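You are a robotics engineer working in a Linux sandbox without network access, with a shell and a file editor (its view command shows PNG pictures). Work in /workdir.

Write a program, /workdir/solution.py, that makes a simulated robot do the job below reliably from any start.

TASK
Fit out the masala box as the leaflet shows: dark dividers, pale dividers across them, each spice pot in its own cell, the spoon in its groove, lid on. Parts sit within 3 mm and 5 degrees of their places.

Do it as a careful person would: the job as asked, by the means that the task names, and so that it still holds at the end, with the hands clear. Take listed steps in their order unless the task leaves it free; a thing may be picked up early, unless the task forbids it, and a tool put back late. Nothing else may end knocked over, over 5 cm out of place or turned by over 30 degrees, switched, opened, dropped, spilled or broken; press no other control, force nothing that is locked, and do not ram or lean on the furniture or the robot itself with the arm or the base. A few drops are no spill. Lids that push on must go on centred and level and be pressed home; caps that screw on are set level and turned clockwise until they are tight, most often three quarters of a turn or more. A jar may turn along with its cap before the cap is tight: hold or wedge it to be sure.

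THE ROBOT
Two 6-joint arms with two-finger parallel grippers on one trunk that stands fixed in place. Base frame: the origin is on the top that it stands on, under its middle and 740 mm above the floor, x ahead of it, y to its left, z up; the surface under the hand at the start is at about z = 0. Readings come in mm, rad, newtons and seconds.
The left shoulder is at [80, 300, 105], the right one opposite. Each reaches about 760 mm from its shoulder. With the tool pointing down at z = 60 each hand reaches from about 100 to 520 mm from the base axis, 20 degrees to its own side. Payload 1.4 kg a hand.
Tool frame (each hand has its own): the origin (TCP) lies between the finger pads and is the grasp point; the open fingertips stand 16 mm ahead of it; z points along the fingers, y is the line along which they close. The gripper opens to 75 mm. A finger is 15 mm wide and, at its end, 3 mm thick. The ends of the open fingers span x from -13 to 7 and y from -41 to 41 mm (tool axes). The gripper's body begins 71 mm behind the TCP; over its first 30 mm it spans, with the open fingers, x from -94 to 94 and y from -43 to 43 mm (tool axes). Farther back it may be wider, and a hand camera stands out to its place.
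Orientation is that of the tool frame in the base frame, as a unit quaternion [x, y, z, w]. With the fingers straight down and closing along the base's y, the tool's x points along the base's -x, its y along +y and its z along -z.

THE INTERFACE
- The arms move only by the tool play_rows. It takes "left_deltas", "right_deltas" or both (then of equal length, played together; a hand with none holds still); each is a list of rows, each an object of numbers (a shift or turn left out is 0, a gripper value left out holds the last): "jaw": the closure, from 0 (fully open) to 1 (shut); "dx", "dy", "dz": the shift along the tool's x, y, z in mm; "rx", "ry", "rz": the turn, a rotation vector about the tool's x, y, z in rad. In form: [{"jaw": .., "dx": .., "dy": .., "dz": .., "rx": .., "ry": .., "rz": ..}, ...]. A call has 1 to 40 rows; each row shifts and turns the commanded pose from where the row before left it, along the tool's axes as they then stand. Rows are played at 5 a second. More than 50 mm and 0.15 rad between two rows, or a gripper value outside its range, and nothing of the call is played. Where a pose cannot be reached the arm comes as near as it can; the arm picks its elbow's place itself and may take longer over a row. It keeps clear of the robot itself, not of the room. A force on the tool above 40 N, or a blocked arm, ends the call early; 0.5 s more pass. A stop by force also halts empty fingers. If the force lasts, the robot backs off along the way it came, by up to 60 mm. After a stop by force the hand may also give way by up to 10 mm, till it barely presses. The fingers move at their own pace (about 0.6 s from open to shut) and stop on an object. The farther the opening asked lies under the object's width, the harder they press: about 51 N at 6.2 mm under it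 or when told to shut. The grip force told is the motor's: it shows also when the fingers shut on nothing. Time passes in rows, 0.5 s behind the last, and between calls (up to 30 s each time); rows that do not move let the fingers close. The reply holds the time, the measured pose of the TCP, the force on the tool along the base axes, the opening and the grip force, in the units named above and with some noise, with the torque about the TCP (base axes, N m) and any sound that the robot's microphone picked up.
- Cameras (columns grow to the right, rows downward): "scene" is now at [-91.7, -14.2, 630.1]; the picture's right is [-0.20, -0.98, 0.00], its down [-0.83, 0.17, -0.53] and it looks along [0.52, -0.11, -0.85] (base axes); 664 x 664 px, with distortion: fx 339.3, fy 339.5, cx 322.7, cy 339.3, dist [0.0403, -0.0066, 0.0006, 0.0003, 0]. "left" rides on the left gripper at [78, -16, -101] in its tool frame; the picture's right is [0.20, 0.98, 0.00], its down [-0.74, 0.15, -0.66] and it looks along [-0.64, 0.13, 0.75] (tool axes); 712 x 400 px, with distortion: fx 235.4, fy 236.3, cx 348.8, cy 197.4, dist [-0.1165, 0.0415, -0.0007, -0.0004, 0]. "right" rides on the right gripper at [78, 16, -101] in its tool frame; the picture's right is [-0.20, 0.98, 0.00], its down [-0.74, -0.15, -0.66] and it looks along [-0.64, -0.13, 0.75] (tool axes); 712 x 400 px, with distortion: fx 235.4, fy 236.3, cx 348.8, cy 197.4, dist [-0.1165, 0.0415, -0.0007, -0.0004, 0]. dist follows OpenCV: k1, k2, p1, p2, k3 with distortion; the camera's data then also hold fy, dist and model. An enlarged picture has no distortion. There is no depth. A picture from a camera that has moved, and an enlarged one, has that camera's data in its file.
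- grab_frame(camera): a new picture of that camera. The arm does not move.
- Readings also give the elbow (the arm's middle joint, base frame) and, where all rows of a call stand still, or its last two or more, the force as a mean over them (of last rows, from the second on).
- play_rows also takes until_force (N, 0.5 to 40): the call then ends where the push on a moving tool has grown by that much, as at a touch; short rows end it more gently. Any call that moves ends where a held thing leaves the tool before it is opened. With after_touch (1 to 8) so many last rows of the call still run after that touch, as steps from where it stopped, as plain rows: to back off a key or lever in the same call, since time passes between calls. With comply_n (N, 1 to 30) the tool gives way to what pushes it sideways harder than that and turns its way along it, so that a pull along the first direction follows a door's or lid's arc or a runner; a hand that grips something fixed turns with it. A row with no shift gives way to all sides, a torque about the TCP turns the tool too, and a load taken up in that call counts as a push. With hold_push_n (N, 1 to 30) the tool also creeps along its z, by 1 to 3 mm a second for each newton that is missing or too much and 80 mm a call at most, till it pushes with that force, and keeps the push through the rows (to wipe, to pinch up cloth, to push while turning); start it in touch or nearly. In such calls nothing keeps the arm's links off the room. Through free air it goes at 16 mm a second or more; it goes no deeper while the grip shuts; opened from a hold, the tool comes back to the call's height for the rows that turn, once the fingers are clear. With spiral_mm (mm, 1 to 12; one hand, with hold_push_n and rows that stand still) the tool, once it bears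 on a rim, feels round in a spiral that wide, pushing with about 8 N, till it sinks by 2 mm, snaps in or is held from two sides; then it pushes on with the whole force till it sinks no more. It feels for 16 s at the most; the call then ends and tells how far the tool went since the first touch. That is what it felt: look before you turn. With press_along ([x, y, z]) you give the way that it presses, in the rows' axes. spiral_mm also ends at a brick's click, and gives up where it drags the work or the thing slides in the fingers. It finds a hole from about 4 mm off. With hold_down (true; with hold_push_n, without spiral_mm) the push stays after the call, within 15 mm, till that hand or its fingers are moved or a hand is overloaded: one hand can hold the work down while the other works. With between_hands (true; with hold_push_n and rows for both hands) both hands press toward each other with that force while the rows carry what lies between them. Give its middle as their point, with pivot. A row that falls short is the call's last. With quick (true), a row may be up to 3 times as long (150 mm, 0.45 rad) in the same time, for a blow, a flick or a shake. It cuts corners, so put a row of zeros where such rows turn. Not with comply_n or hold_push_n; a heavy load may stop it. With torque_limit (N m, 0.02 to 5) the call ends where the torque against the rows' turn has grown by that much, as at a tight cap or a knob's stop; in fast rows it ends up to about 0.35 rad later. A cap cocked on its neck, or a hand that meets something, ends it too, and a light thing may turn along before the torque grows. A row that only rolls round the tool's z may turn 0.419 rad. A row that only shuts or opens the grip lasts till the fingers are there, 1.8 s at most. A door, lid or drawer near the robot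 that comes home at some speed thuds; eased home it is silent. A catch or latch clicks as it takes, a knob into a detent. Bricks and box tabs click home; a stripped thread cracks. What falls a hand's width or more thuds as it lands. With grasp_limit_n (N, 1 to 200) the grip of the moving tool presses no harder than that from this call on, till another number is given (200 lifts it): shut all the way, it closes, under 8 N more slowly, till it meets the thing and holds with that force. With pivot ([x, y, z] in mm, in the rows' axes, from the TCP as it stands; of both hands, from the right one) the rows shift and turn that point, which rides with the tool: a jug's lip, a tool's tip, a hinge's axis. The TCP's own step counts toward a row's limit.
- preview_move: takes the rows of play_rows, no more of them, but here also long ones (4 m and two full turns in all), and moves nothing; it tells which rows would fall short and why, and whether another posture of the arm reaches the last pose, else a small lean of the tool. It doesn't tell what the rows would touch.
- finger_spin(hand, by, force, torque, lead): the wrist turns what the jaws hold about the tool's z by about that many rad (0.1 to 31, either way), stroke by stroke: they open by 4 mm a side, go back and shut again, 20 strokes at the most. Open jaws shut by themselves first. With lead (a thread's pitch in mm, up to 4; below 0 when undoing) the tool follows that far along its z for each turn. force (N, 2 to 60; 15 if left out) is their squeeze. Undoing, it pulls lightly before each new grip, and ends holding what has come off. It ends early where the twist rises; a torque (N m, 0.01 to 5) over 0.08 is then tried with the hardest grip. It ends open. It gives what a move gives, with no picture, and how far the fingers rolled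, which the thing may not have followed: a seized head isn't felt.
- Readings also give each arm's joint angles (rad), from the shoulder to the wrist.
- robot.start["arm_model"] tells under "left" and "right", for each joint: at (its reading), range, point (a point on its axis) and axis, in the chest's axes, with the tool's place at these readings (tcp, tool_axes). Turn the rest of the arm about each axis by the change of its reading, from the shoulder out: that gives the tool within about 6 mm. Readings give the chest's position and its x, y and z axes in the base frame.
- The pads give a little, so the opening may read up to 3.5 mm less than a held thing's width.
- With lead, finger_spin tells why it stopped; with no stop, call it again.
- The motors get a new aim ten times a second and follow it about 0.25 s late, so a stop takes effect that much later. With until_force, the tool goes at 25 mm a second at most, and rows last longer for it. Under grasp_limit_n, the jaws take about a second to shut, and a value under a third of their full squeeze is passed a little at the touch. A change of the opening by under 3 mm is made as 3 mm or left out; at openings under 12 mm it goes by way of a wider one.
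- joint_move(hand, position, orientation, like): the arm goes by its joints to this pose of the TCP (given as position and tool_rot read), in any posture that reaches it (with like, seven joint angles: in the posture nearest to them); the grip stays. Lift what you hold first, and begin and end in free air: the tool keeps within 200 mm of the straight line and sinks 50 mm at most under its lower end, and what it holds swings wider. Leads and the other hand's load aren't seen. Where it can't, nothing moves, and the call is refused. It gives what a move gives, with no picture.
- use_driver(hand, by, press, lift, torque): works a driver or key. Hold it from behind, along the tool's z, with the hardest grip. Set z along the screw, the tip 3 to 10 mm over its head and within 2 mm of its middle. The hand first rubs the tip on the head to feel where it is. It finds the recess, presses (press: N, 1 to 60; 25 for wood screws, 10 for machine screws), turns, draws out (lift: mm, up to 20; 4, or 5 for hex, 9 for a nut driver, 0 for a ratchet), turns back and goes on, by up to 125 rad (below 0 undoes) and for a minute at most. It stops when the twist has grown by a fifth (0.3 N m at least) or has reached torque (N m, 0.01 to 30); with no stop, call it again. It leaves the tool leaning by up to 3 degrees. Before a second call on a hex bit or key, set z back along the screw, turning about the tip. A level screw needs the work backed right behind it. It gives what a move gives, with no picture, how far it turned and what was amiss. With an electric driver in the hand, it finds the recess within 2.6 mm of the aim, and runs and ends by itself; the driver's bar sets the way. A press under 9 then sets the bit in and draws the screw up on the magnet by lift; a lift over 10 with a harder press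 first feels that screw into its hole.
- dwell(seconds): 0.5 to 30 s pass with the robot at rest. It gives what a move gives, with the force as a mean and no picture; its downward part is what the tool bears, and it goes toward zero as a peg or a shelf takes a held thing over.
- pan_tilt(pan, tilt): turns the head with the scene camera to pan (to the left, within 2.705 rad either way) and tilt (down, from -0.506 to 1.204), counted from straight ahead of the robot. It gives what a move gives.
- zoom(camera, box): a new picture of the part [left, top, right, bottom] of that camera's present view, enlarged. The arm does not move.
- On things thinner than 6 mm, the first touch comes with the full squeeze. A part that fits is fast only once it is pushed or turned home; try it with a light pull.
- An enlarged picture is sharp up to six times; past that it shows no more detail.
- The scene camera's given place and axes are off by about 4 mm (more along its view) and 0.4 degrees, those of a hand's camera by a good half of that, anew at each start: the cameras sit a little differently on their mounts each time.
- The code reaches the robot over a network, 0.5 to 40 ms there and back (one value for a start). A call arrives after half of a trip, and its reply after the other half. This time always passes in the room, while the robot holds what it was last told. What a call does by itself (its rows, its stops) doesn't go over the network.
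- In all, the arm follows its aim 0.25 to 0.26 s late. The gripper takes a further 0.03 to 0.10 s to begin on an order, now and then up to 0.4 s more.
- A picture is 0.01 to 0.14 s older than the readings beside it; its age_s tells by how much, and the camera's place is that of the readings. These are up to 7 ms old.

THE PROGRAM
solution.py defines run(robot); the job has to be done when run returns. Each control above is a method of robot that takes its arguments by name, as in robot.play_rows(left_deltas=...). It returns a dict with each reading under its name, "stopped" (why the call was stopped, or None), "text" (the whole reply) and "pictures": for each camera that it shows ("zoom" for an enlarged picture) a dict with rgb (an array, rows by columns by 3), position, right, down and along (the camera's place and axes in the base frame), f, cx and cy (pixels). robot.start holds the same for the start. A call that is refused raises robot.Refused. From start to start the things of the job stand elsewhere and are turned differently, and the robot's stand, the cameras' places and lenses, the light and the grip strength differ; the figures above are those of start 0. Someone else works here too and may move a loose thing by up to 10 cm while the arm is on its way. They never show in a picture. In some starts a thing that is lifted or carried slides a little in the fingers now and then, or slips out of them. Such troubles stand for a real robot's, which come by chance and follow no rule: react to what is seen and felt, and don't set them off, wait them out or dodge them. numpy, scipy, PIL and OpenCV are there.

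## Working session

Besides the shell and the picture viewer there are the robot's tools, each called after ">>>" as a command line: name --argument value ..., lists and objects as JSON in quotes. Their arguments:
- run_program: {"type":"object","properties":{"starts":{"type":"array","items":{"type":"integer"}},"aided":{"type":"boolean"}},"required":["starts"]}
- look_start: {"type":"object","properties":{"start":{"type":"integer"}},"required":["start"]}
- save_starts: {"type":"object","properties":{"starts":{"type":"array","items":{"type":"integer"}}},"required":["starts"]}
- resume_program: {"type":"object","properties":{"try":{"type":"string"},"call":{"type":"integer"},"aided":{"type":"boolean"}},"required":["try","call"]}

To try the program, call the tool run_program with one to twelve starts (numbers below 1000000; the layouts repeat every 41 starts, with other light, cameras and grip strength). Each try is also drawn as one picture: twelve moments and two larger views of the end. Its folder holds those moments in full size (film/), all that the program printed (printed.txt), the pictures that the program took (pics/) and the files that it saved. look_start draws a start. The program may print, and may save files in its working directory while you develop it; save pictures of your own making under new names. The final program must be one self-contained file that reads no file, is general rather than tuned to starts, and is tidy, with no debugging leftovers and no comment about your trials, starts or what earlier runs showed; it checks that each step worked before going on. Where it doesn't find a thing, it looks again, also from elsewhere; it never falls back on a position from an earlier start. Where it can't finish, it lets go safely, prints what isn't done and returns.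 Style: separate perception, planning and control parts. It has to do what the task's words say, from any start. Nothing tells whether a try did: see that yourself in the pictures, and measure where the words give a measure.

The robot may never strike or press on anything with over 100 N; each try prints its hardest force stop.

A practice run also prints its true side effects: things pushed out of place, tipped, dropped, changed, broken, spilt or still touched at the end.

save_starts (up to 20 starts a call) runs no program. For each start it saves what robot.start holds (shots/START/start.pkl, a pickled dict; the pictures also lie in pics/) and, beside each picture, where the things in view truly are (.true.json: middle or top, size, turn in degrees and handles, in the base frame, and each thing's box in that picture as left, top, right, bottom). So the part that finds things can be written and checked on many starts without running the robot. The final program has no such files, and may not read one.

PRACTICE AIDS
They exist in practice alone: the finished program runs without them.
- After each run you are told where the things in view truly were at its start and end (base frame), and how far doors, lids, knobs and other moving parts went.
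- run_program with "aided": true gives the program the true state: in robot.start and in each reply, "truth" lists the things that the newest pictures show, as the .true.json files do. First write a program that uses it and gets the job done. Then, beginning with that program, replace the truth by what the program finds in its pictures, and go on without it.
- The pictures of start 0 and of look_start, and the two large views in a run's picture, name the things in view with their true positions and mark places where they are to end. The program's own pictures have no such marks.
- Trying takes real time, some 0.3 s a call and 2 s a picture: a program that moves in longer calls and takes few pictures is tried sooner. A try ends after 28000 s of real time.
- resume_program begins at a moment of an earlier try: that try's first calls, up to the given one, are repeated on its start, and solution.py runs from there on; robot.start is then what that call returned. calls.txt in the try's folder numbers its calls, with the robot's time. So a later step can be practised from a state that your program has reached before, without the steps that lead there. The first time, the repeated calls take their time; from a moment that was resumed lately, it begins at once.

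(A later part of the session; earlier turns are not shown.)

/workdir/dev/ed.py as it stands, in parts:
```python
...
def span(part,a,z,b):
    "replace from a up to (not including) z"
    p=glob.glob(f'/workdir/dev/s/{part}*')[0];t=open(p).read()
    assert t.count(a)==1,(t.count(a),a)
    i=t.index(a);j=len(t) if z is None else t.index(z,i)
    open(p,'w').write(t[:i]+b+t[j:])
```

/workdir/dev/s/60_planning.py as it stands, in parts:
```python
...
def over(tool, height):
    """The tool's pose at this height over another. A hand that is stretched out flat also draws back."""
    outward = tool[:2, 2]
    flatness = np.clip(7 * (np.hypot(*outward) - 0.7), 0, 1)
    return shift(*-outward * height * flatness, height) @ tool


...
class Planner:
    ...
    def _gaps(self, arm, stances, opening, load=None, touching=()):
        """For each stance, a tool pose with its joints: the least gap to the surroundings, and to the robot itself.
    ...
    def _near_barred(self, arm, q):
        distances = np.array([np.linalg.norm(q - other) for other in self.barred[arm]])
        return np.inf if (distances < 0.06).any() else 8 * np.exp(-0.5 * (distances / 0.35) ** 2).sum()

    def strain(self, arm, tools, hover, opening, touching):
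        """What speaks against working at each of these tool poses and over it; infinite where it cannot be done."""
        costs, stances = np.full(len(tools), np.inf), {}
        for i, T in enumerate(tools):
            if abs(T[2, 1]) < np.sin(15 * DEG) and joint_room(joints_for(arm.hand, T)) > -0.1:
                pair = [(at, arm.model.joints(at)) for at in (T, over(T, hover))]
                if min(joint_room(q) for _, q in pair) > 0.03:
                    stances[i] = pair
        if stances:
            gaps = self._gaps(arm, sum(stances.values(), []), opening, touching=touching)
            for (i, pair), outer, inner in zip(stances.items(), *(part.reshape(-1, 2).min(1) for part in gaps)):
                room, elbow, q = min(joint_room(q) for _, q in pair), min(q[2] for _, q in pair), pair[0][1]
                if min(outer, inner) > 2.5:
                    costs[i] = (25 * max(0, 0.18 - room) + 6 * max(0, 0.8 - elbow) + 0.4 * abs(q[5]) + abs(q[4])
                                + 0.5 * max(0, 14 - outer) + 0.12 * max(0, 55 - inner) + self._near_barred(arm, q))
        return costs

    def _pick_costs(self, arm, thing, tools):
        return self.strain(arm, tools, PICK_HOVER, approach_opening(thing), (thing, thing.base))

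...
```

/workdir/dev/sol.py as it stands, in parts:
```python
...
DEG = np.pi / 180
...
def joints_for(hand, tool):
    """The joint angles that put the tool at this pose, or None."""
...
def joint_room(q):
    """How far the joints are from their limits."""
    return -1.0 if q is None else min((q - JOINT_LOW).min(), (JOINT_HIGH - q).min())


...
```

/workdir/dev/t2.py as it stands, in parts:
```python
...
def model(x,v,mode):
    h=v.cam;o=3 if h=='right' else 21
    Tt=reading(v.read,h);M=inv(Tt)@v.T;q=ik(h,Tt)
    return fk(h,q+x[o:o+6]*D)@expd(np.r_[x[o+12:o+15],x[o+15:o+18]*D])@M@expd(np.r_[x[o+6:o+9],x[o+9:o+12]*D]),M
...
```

```bash
cd /workdir/dev; cat > x2.py <<'E'
from ed import *
span('60','        costs, stances = np.full(len(tools), np.inf), {}','    def _pick_costs','''        costs, columns, heights = np.full(len(tools), np.inf), {}, (0, hover / 3, hover)
        for i, T in enumerate(tools):
            if abs(T[2, 1]) < np.sin(15 * DEG) and joint_room(joints_for(arm.hand, T)) > -0.1:
                column = [(at, arm.model.joints(at)) for at in (over(T, height) for height in heights)]
                if min(joint_room(q) for _, q in column) > 0.03:
                    columns[i] = column
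        if columns:
            gaps = self._gaps(arm, sum(columns.values(), []), opening, touching=touching)
            least = (part.reshape(-1, len(heights)).min(1) for part in gaps)
            for (i, column), outer, inner in zip(columns.items(), *least):
                joints = np.array([q for _, q in column])
                room, elbow, q = min(map(joint_room, joints)), joints[:, 2].min(), joints[0]
                if min(outer, inner) > 2.5:
                    costs[i] = (25 * max(0, 0.18 - room) + 6 * max(0, 0.8 - elbow) + 0.4 * abs(q[5]) + abs(q[4])
                                + 0.5 * max(0, 14 - outer) + 0.12 * max(0, 55 - inner) + self._near_barred(arm, q))
        return costs

''')
E
cat ed.py; python3 x2.py; sed -n '/def strain/,/def _place_costs/p' s/60_planning.py; python3 mk.py; cat s/50_eyes.py
```

```text
import glob
def sub(part,a,b,n=1):
    p=glob.glob(f'/workdir/dev/s/{part}*')[0];t=open(p).read()
    assert t.count(a)==n,(t.count(a),a)
    open(p,'w').write(t.replace(a,b))
def span(part,a,z,b):
    "replace from a up to (not including) z"
    p=glob.glob(f'/workdir/dev/s/{part}*')[0];t=open(p).read()
    assert t.count(a)==1,(t.count(a),a)
    i=t.index(a);j=len(t) if z is None else t.index(z,i)
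    open(p,'w').write(t[:i]+b+t[j:])
    def strain(self, arm, tools, hover, opening, touching):
        """What speaks against working at each of these tool poses and over it; infinite where it cannot be done."""
        costs, columns, heights = np.full(len(tools), np.inf), {}, (0, hover / 3, hover)
        for i, T in enumerate(tools):
            if abs(T[2, 1]) < np.sin(15 * DEG) and joint_room(joints_for(arm.hand, T)) > -0.1:
                column = [(at, arm.model.joints(at)) for at in (over(T, height) for height in heights)]
                if min(joint_room(q) for _, q in column) > 0.03:
                    columns[i] = column
        if columns:
            gaps = self._gaps(arm, sum(columns.values(), []), opening, touching=touching)
            least = (part.reshape(-1, len(heights)).min(1) for part in gaps)
            for (i, column), outer, inner in zip(columns.items(), *least):
                joints = np.array([q for _, q in column])
                room, elbow, q = min(map(joint_room, joints)), joints[:, 2].min(), joints[0]
                if min(outer, inner) > 2.5:
                    costs[i] = (25 * max(0, 0.18 - room) + 6 * max(0, 0.8 - elbow) + 0.4 * abs(q[5]) + abs(q[4])
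                                + 0.5 * max(0, 14 - outer) + 0.12 * max(0, 55 - inner) + self._near_barred(arm, q))
        return costs

    def _pick_costs(self, arm, thing, tools):
        return self.strain(arm, tools, PICK_HOVER, approach_opening(thing), (thing, thing.base))

    def _place_costs(self, arm, thing, base, tools):

# ======================================================================================
# Perception: the cameras at work
# ======================================================================================

class SceneCamera:
    """The camera on the head. Its unknowns tell how far its given pose is off."""

    name, arm, play = "scene", None, spread(0.3, 0.02)

    def __init__(self, picture, estimate):
        self.lens, self.given, self.estimate = Lens(picture), camera_pose(picture), estimate
        self.unknowns = estimate.add(np.r_[3, 3, 5, np.full(3, 0.3 * DEG)])

    @property
    def pose(self):
        return self.given @ twist(self.estimate.values[self.unknowns])


class HandCamera:
    """The camera on a hand. Its unknowns are those of the arm; its play is what they cannot explain."""

    play = spread(1.2, 0.2)

    def __init__(self, picture, arm):
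        self.name, self.arm, self.unknowns = arm.hand, arm, arm.model.unknowns
        self.lens, self.mount = Lens(picture), inv(arm.reading) @ camera_pose(picture)

    @property
    def pose(self):
        return self.arm.pose @ self.mount


class FingerOutline:
    """The open fingers' silhouette as their own camera sees it, in the tool's frame."""

    CORNERS = np.array([(-39.0, 0.8, -29.4), (-3.15, -1.4, 10.2), (7.0, -0.65, 12.6), (8.8, 1.5, 12.7),
                        (8.9, 6.3, -14.6), (9.15, 17.3, -41.5)])

    def __init__(self, opening):
        points, tangents = [], []
        for a, b, count in zip(self.CORNERS, self.CORNERS[1:], (32, 6, 2, 20, 24)):
            for side in (np.array([1, 1, 1]), np.array([1, -1, 1])):
                points.append((a + np.linspace(0.12, 0.88, count)[:, None] * (b - a) + (0, opening / 2, 0)) * side)
                tangents.append(np.tile((b - a) * side, (count, 1)))
        self.points, self.tangents = np.vstack(points), np.vstack(tangents)

    def outline(self, eye):
        return self.points, self.tangents

    def hides(self, eye, points, skin):
        return np.zeros(len(points), bool)


def cover_ball(view, centre, radius):
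    way = centre - view.camera[:3, 3]
    across = np.cross(way, (0.01, 0.02, 1))
    across /= np.linalg.norm(across)
    view.cover(centre + circle(radius, 0, 12)[:, :2] @ (across, np.cross(way, across) / np.linalg.norm(way)), 1)


class Eyes:
    """Takes pictures and keeps the world's things, and the arms' models, in step with them."""

    # The least score at which each kind of thing counts as seen where nothing was known of it.
    ENOUGH = {"leaflet": 0.7, "box": 0.56, "lid": 0.58, "rack": 0.55, "rest": 0.5, "pot": 0.55,
              "spoon": 0.45, "dark": 0.5, "pale": 0.5}
    # By how much a fit has to be better before a part counts as having left the pose that it should have.
    CLEARLY = {"lid": 0.06, "pot": 0.05, "spoon": 0.13, "dark": 0.08, "pale": 0.08}
    # How much farther from the camera the round and tall parts show, against the box's edges, than they are.
    SEEM_FARTHER = {"lid": 0.55, "pot": 0.7, "spoon": 0.4}
    # Turns of a thing that its pattern on the map leaves open.
    LOOKALIKES = {"box": (0, 90, 180, 270), "rest": (0, 180)}
    # Ever wider searches round a known place: beside it, in height, in lean, and by how much ENOUGH is eased.
    WIDENINGS = ((0.5, 0.3, 0.1, 0.2), (5, 3, 0.7, 0.14), (13, 6, 1.5, 0.05))

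    def __init__(self, robot, arms, world):
        self.robot, self.arms, self.world, self.estimate = robot, arms, world, world.estimate
        picture = robot.start["pictures"]["scene"]
        self.scene = SceneCamera(picture, self.estimate)
        self.head = self.home = tuple(robot.start["head pan, tilt"])
        self.table_chroma = None
        self.table_chroma, self.brightness = table_colour(self._view(self.scene, picture))
        world.widen_table(TopView(self._view(self.scene, picture), 0, self.brightness).table_points())

    # ---- pictures ----

    def _view(self, camera, picture):
        if camera is self.scene:
            camera.given = camera_pose(picture)
        view = View(picture, camera, self.table_chroma)
        for arm in self.arms.values():
            tool, fingers = arm.pose, finger_points(arm.opening)
            for side in (-1, 1):
                view.cover(apply(tool, fingers[fingers[:, 1] * side > 0]), view.lens.f[0] / 120)
            if arm is camera.arm:
                view.cover(apply(tool, grid((-94, -40, 20), (-50, 0, 50), (-56, -100))))
                continue
            body = body_balls(arm.hand)
            balls = [*np.c_[apply(tool, body[:, :3]), body[:, 3]], *arm_balls(arm.hand, arm.q),
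                     *((*BASES[arm.hand][:2], z, 48) for z in (40, 100))]
            for *centre, radius in balls:
                cover_ball(view, np.array(centre), radius)
        return view

    def overview(self, pan=0.0):
        """A picture from the head, turned by this angle from where it first looked."""
        head = (self.home[0] + pan, self.home[1])
        if head != self.head:
            self.robot.pan_tilt(pan=head[0], tilt=head[1])
            self.head = head
            self.estimate.loosen(self.scene.unknowns, np.r_[np.ones(3), np.full(3, 0.1 * DEG)])
        return self.picture(self.scene)

    def picture(self, camera):
        return self._view(camera, self.robot.grab_frame(camera=camera.name)["pictures"][camera.name])

    def close_up(self, camera, points, most=6.0):
        """An enlarged picture of the region round these points."""
        lens = camera.lens
        pixels = np.clip(lens.pixels(apply(inv(camera.pose), points)), 0, lens.size - 1)
        low, high = pixels.min(0), pixels.max(0)
        size = lens.size * np.clip(((high - low + 8) / lens.size).max(), 1 / most, 0.99)
        corner = np.clip((low + high - size) / 2, 0, lens.size - 1 - size)
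        box = [int(value) for value in (*corner, *(corner + size))]
        return self._view(camera, self.robot.zoom(camera=camera.name, box=box)["pictures"]["zoom"])

    def look(self, camera, thing):
        """A picture of a thing, enlarged if the thing is small or far."""
        if camera is self.scene or thing.kind in ("pot", "rest", "spoon"):
            return self.close_up(camera, self._extent(thing, thing.pose, 20))
        return self.picture(camera)

    def _extent(self, thing, at, margin):
        corners = np.vstack([apply(T, shape.corners) for shape, T in self.world.group(thing)])
        return apply(at, grid(*zip(corners.min(0) - (margin, margin, 0), corners.max(0) + (margin, margin, 0))))

    def shown(self, view, thing):
        """The share of a thing's outline that nothing else should hide in this view."""
        points = apply(thing.pose, thing.shape.points[::7])
        hidden = hidden_by(self.world.around(thing), view.camera[:3, 3], points)
        return np.mean(view.open_at(view.project(points)) & ~hidden)

    # ---- from fits to the estimate ----

    def _play(self, camera, at):
        carry = adjoint(inv(at) @ camera.pose)
        return carry @ camera.play @ carry.T

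    def _doubt(self, camera, thing=None, at=None):
        """The covariance of the pose at which a camera should see a thing, or else a fixed pose."""
        if thing is None:
            return self.estimate.doubt(lambda: inv(camera.pose) @ at, camera.unknowns) + self._play(camera, at)
        return (self.estimate.doubt(lambda: inv(camera.pose) @ thing.pose, camera.unknowns + thing.unknowns)
                + self._play(camera, thing.pose))

    def _learn(self, view, thing, fit, slop=0.0):
        """Takes in a fit of a thing that stands on the table. Returns its pose as the camera sees it then."""
        camera, seen = view.source, inv(view.camera) @ fit.pose
        along_sight = np.r_[inv(seen)[:3, 3], 0, 0, 0] * 0.6 / thing.radius
        noise = (fit.noise + self._play(camera, fit.pose) + np.outer(along_sight, along_sight)
                 + spread(slop, (0.5, 0.5, 30) if thing.kind == "pot" else 0.05 + 0.2 * slop))
        sighting = (lambda: inv(camera.pose) @ thing.pose, camera.unknowns + thing.unknowns, seen, noise)
        if self.estimate.surprise(*sighting) > 25:
            thing.nudged(20)
        self.estimate.learn(*sighting)
        view.camera = camera.pose
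        return view.camera @ seen

    def _seen(self, fit, thing, least=60, ease=0.0):
        return fit.score >= self.ENOUGH[thing.kind] - ease and fit.count >= least

    # ---- calibration ----

    def calibrate_mount(self, camera):
        """Refines how a camera sits on its hand from where the open fingers show, if they show well."""
        arm = camera.arm
        fingers, carry = FingerOutline(arm.opening), adjoint(camera.mount)
        views = [self.picture(camera), self.close_up(camera, apply(arm.pose, fingers.points))]
        for view in views:
            view.covered[:] = 0
        fit = Fit(views, alone(fingers), arm.pose, carry @ spread((2, 2, 3.5), 0.25) @ carry.T, starts=300)
        if fit.score > 0.6:
            camera.mount = inv(fit.pose) @ camera.pose

    def calibrate_arm(self, camera):
        """Teaches an arm's model from one view of all that stands on the table. Returns whether that worked."""
        box, leaflet, view = self.world.box, self.world.leaflet, self.picture(camera)
        parts = [(shape, inv(box.pose) @ T) for shape, T in self.world.around(leaflet)]
        others = [(leaflet.shape, leaflet.pose)] if leaflet.known else []
        fit = Fit([view], parts, box.pose, self._doubt(camera, box), others, starts=400)
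        if fit.score < 0.5 or fit.count < 300:
            return False
        self._learn(view, box, fit, slop=0.5)
        return True

    # ---- searching ----

    def survey(self, view):
        """Looks in one view for all that stands on the table and is not known."""
        brightness = self._table_brightness(view)
        if view.source is self.scene:
            self.world.widen_table(TopView(view, 0, brightness).table_points())
        for thing in (self.world.box, self.world.leaflet, self.world.lid, self.world.rack, self.world.rest):
            self._search_haunts(view, thing)
            if not thing.known:
                self._search(view, thing, brightness)
                view.camera = view.source.pose
        if any(pot.place is None for pot in self.world.pots.values()):
            self._search_pots(view, brightness)
        for thing in self.world.things:
            self._search_haunts(view, thing)
            loose = thing.place is None or thing.base is self.world.rest and not thing.known
            if loose and thing.kind in ("pot", "spoon", "lid") and thing.last_seen is not None:
                self._search_astray(view, thing, brightness)

    def _table_brightness(self, view):
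        bare = (view.foreign < 0.05) & (view.covered == 0)
        return np.median(view.logs[bare, 1]) if bare.sum() > 2000 else self.brightness

    def _unexplained(self, top):
        """Where on a map there is room for something that is not known yet."""
        points = top.points.reshape(-1, 3)
        free = self.world.inside_table(points) > 0
        for shape, T in self.world.around():
            local = apply(inv(T), points[free])
            outside = np.maximum(shape.bounds[0] - local, local - shape.bounds[1])[:, :2].max(1)
            free[free] = outside > (-20 if shape is LEAFLET else 5)
        return free.reshape(top.open.shape)

    def _search(self, view, thing, brightness):
        camera, (height, pattern) = view.source, pattern_of(thing, self.world)
        top = TopView(view, height, brightness)
        upright = pose(ry(LEAFLET_LEAN if thing.kind == "leaflet" else 0))
        places = top.places(pattern, self._unexplained(top))
        if thing.last_seen is not None and view.open_at(view.project(thing.last_seen[:3, 3])):
            places.insert(0, grounded(thing.last_seen))
        for place in places:
            near = view if thing.kind == "leaflet" else self.close_up(camera, self._extent(thing, place, 25))
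            guesses = [place @ flat(0, 0, turn * DEG) @ upright for turn in self.LOOKALIKES.get(thing.kind, (0,))]
            fit = max((Fit([near], self.world.group(thing), guess,
                           spread((7, 7, 1), (0.2, 0.2, 3.5)) + self._doubt(camera, at=guess), self.world.around(thing))
                       for guess in guesses), key=lambda fit: fit.score)
            if self._seen(fit, thing, 150) and not self.world.taken(thing, grounded(fit.pose)):
                if thing.kind == "leaflet":
                    thing.put(None, grounded(fit.pose @ inv(upright)) @ upright)
                else:
                    thing.stand(grounded(fit.pose), 30)
                    self._learn(near, thing, fit)
                return

    def _search_pots(self, view, brightness):
        camera, pots = view.source, self.world.pots
        top = TopView(view, POT_HEIGHT, brightness)
        top.open &= ~hidden_by(self.world.around(), view.camera[:3, 3], top.points)
        found = []
        for place in top.discs(self._unexplained(top), max(sum(not pot.known for pot in pots.values()) + 5, 10)):
            if not all(pot.known for pot in pots.values()) and all(apart(place, other) > 45 for other in found):
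                near = self.close_up(camera, apply(place, grid((-50, 50), (-50, 50), (0, POT_HEIGHT))), 5)
                cov = spread((4, 4, 1), (0.2, 0.2, 0.01)) + self._doubt(camera, at=place)
                fit = Fit([near], alone(POT), place, cov, self.world.around())
                colour = band_colour(near, fit.pose, self.world.around())
                if fit.score >= self.ENOUGH["pot"] and fit.count > 80 and colour is not None:
                    found.append(fit.pose)
                    pot = pots.get(colour_name(colour))
                    if pot is not None and not pot.known:
                        pot.stand(grounded(fit.pose), 30)
                        self._learn(near, pot, fit)

    def _search_haunts(self, view, thing):
        """Looks for a lost part where it has lain before or was about to be put."""
        for base, place in reversed(thing.haunts):
            if thing.place is None and base.known and self.shown(view, base) > 0.5:
                near = self.look(view.source, base)
                at = self.locate(near, base)
                seen = None if at is None else self.in_base(near, thing, at @ place)
                if seen is not None:
                    thing.put(base, inv(at) @ seen)

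    def _search_astray(self, view, thing, brightness):
        """Looks round where a pot, the spoon or the lid was last seen for it to lie any way, on anything."""
        others, leaflet, eye = self.world.around(), self.world.leaflet, view.camera[:3, 3]
        if thing.kind == "pot":
            colour, size, heights, room = POT_COLOURS[thing.name.split()[0]], 12, (26, 56), 50
        elif thing.kind == "lid":
            colour, size, heights, room = KNOB_COLOUR, 5, (80,), 170
        else:
            colour, size, heights, room = SPOON_COLOUR, 7, (14,), 110
        top = TopView(view, np.mean(heights), brightness)
        weights = np.exp(-0.5 * (np.linalg.norm((top.points - thing.last_seen[:3, 3])[..., :2], axis=-1) / 200) ** 2)
        weights *= np.where(self._unexplained(top), 1.0, 0.6)
        if leaflet.known:
            behind = eye + 2 * (top.points - eye)
            weights *= np.where(hidden_by([(leaflet.shape, leaflet.pose)], eye, behind), 0.3, 1.0)
        for point in top.patches(colour, self.table_chroma, size, weights, 3):
            near = self.close_up(view.source, point + grid((-room, room), (-room, room), (-25, 25)), 5)
            fit = fit_any_way(near, thing, [view.slid(point, z) for z in heights], others)
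            middle = apply(fit.pose, thing.shape.bounds.mean(0))
            apart_from_all = all(shape.distance(apply(inv(T), middle[None]))[0] > 5 for shape, T in others)
            log(f'   astray {thing.name} {fit.score:.2f} {fit.count} {middle} lean {lean_of(fit.pose) / DEG:.0f} {apart_from_all} truth {[(t["centre"], t["tilt"]) for t in truth(thing.name.split()[0])]}')
            if fit.score > 0.6 and fit.count > 100 and apart_from_all:
                thing.stand(fit.pose, 15, astray=True)
                self._learn(near, thing, fit)
                return

    # ---- measuring what is known ----

    def locate(self, view, thing):
        """The pose at which a camera sees a thing that stands on the table, or None.

        It is off by what the arm's model is off, so the hand reaches it all the better.
        """
        parts, others = self.world.group(thing), self.world.around(thing)
        if thing.kind == "rack":  # its dividers lean this way or that
            parts, others = parts[:1], others + [(shape, thing.pose @ T) for shape, T in parts[1:]]
        doubt, best = self._doubt(view.source, thing), None
        for beside, height, lean, ease in self.WIDENINGS:
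            turn = 0.01 if thing.kind == "pot" else beside / thing.radius / DEG
            wider = spread((beside, beside, height), (lean, lean, turn))
            fit = Fit([view], parts, thing.pose, doubt + wider, others, int(120 + 30 * beside))
            neighbour = any(shape is thing.shape and np.linalg.norm((T - fit.pose)[:3, 3]) < 20 for shape, T in others)
            if self._seen(fit, thing, ease=ease) and not neighbour and (best is None or fit.score > best.score + 0.03):
                best = fit
            if best is not None and (best.score > max(self.ENOUGH[thing.kind], thing.score - 0.04) or beside > 1):
                thing.score = best.score
                return self._learn(view, thing, best)
        return None

    def _either(self, view, thing, guess, narrow, wide):
        """Fits a single part twice. Returns the narrow fit, and the wide one if that is clearly better, else None."""
        fit, wider = (Fit([view], alone(thing.shape), guess, cov, self.world.around(thing), starts)
                      for cov, starts in ((narrow, 60), (narrow + wide, 250)))
        back = (view.camera - guess)[:2, 3]
        nearer = shift(*back * self.SEEM_FARTHER.get(thing.kind, 0) / max(np.hypot(*back), 20))
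        fit.pose, wider.pose = nearer @ fit.pose, nearer @ wider.pose
        better = wider.score * min(1.0, wider.count / max(fit.count, 1)) ** 0.5 > fit.score + self.CLEARLY[thing.kind]
        if better: log(f'   SLID {v6(inv(fit.pose) @ wider.pose)}')
        return fit, (wider if better else None)

    def in_base(self, view, thing, guess):
        """The pose of a part that should lie in or on another at this guess, or None."""
        if thing.kind in SLOTS:
            play = spread((0.6, 0.6, 0.5), (1.5, 0.3, 0.3))
            fit = Fit([view], alone(thing.shape), guess, play, self.world.around(thing))
            return guess if self._seen(fit, thing, 30) else None
        if thing.kind != "lid" and view.source is not self.scene:
            view = self.close_up(view.source, self._extent(thing, guess, 5))
        spin = 0.01 if thing.kind == "pot" else 1.0
        fit, wider = self._either(view, thing, guess, spread((1.5, 1.5, 0.2), (0.2, 0.2, spin)),
                                  spread((2, 2, 5), (4, 4, 2 * spin)))
        if wider and change(guess, wider.pose)[2] > -1:  # nothing lies lower than its place
            fit = wider
        return fit.pose if self._seen(fit, thing, 30, 0.1 * (thing.kind == "lid")) else None

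    def in_hand(self, view, thing):
        """Finds how a thing sits between the fingers, also if it has slid there. Returns whether it shows."""
        arm, carry = thing.base, adjoint(inv(thing.gripped) @ shift(z=9))
        spin = spread(0, (0, 0, 1.0 if thing.kind == "lid" else 0.0))
        slide = carry @ spread((5, 0.01, 5), (0.01, 7, 0.01)) @ carry.T + 16 * spin
        guess, firm = arm.pose @ thing.gripped, spread((1.0, 0.4, 1.0), (0.7, 1.0, 0.5))
        if thing.kind in SLOTS:
            ends = apply(thing.pose, thing.shape.corners)
            near_end = ends[apply(inv(arm.pose), ends)[:, 0] > 0]
            by_fingers = apply(arm.pose, grid((0, 75), (-12, 12), (-10, 10)))
            view = self.close_up(arm.camera, np.vstack([near_end, by_fingers]))
            firm = spread((0.5, 0.35, 0.4), 0.5)
        elif thing.kind == "lid":
            guess = thing.pose
        else:
            view = self.close_up(arm.camera, self._extent(thing, thing.pose, 3))
        fit, slid = self._either(view, thing, guess, carry @ firm @ carry.T + spin, slide)
        if not self._seen(slid or fit, thing, 30):
            return False
        thing.put(arm, inv(arm.pose) @ (slid or fit).pose)
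        if slid:
            thing.gripped = thing.place
        return True
```

```bash
cd /workdir/dev; cp -r s s_032
```

```text
(no output)
```

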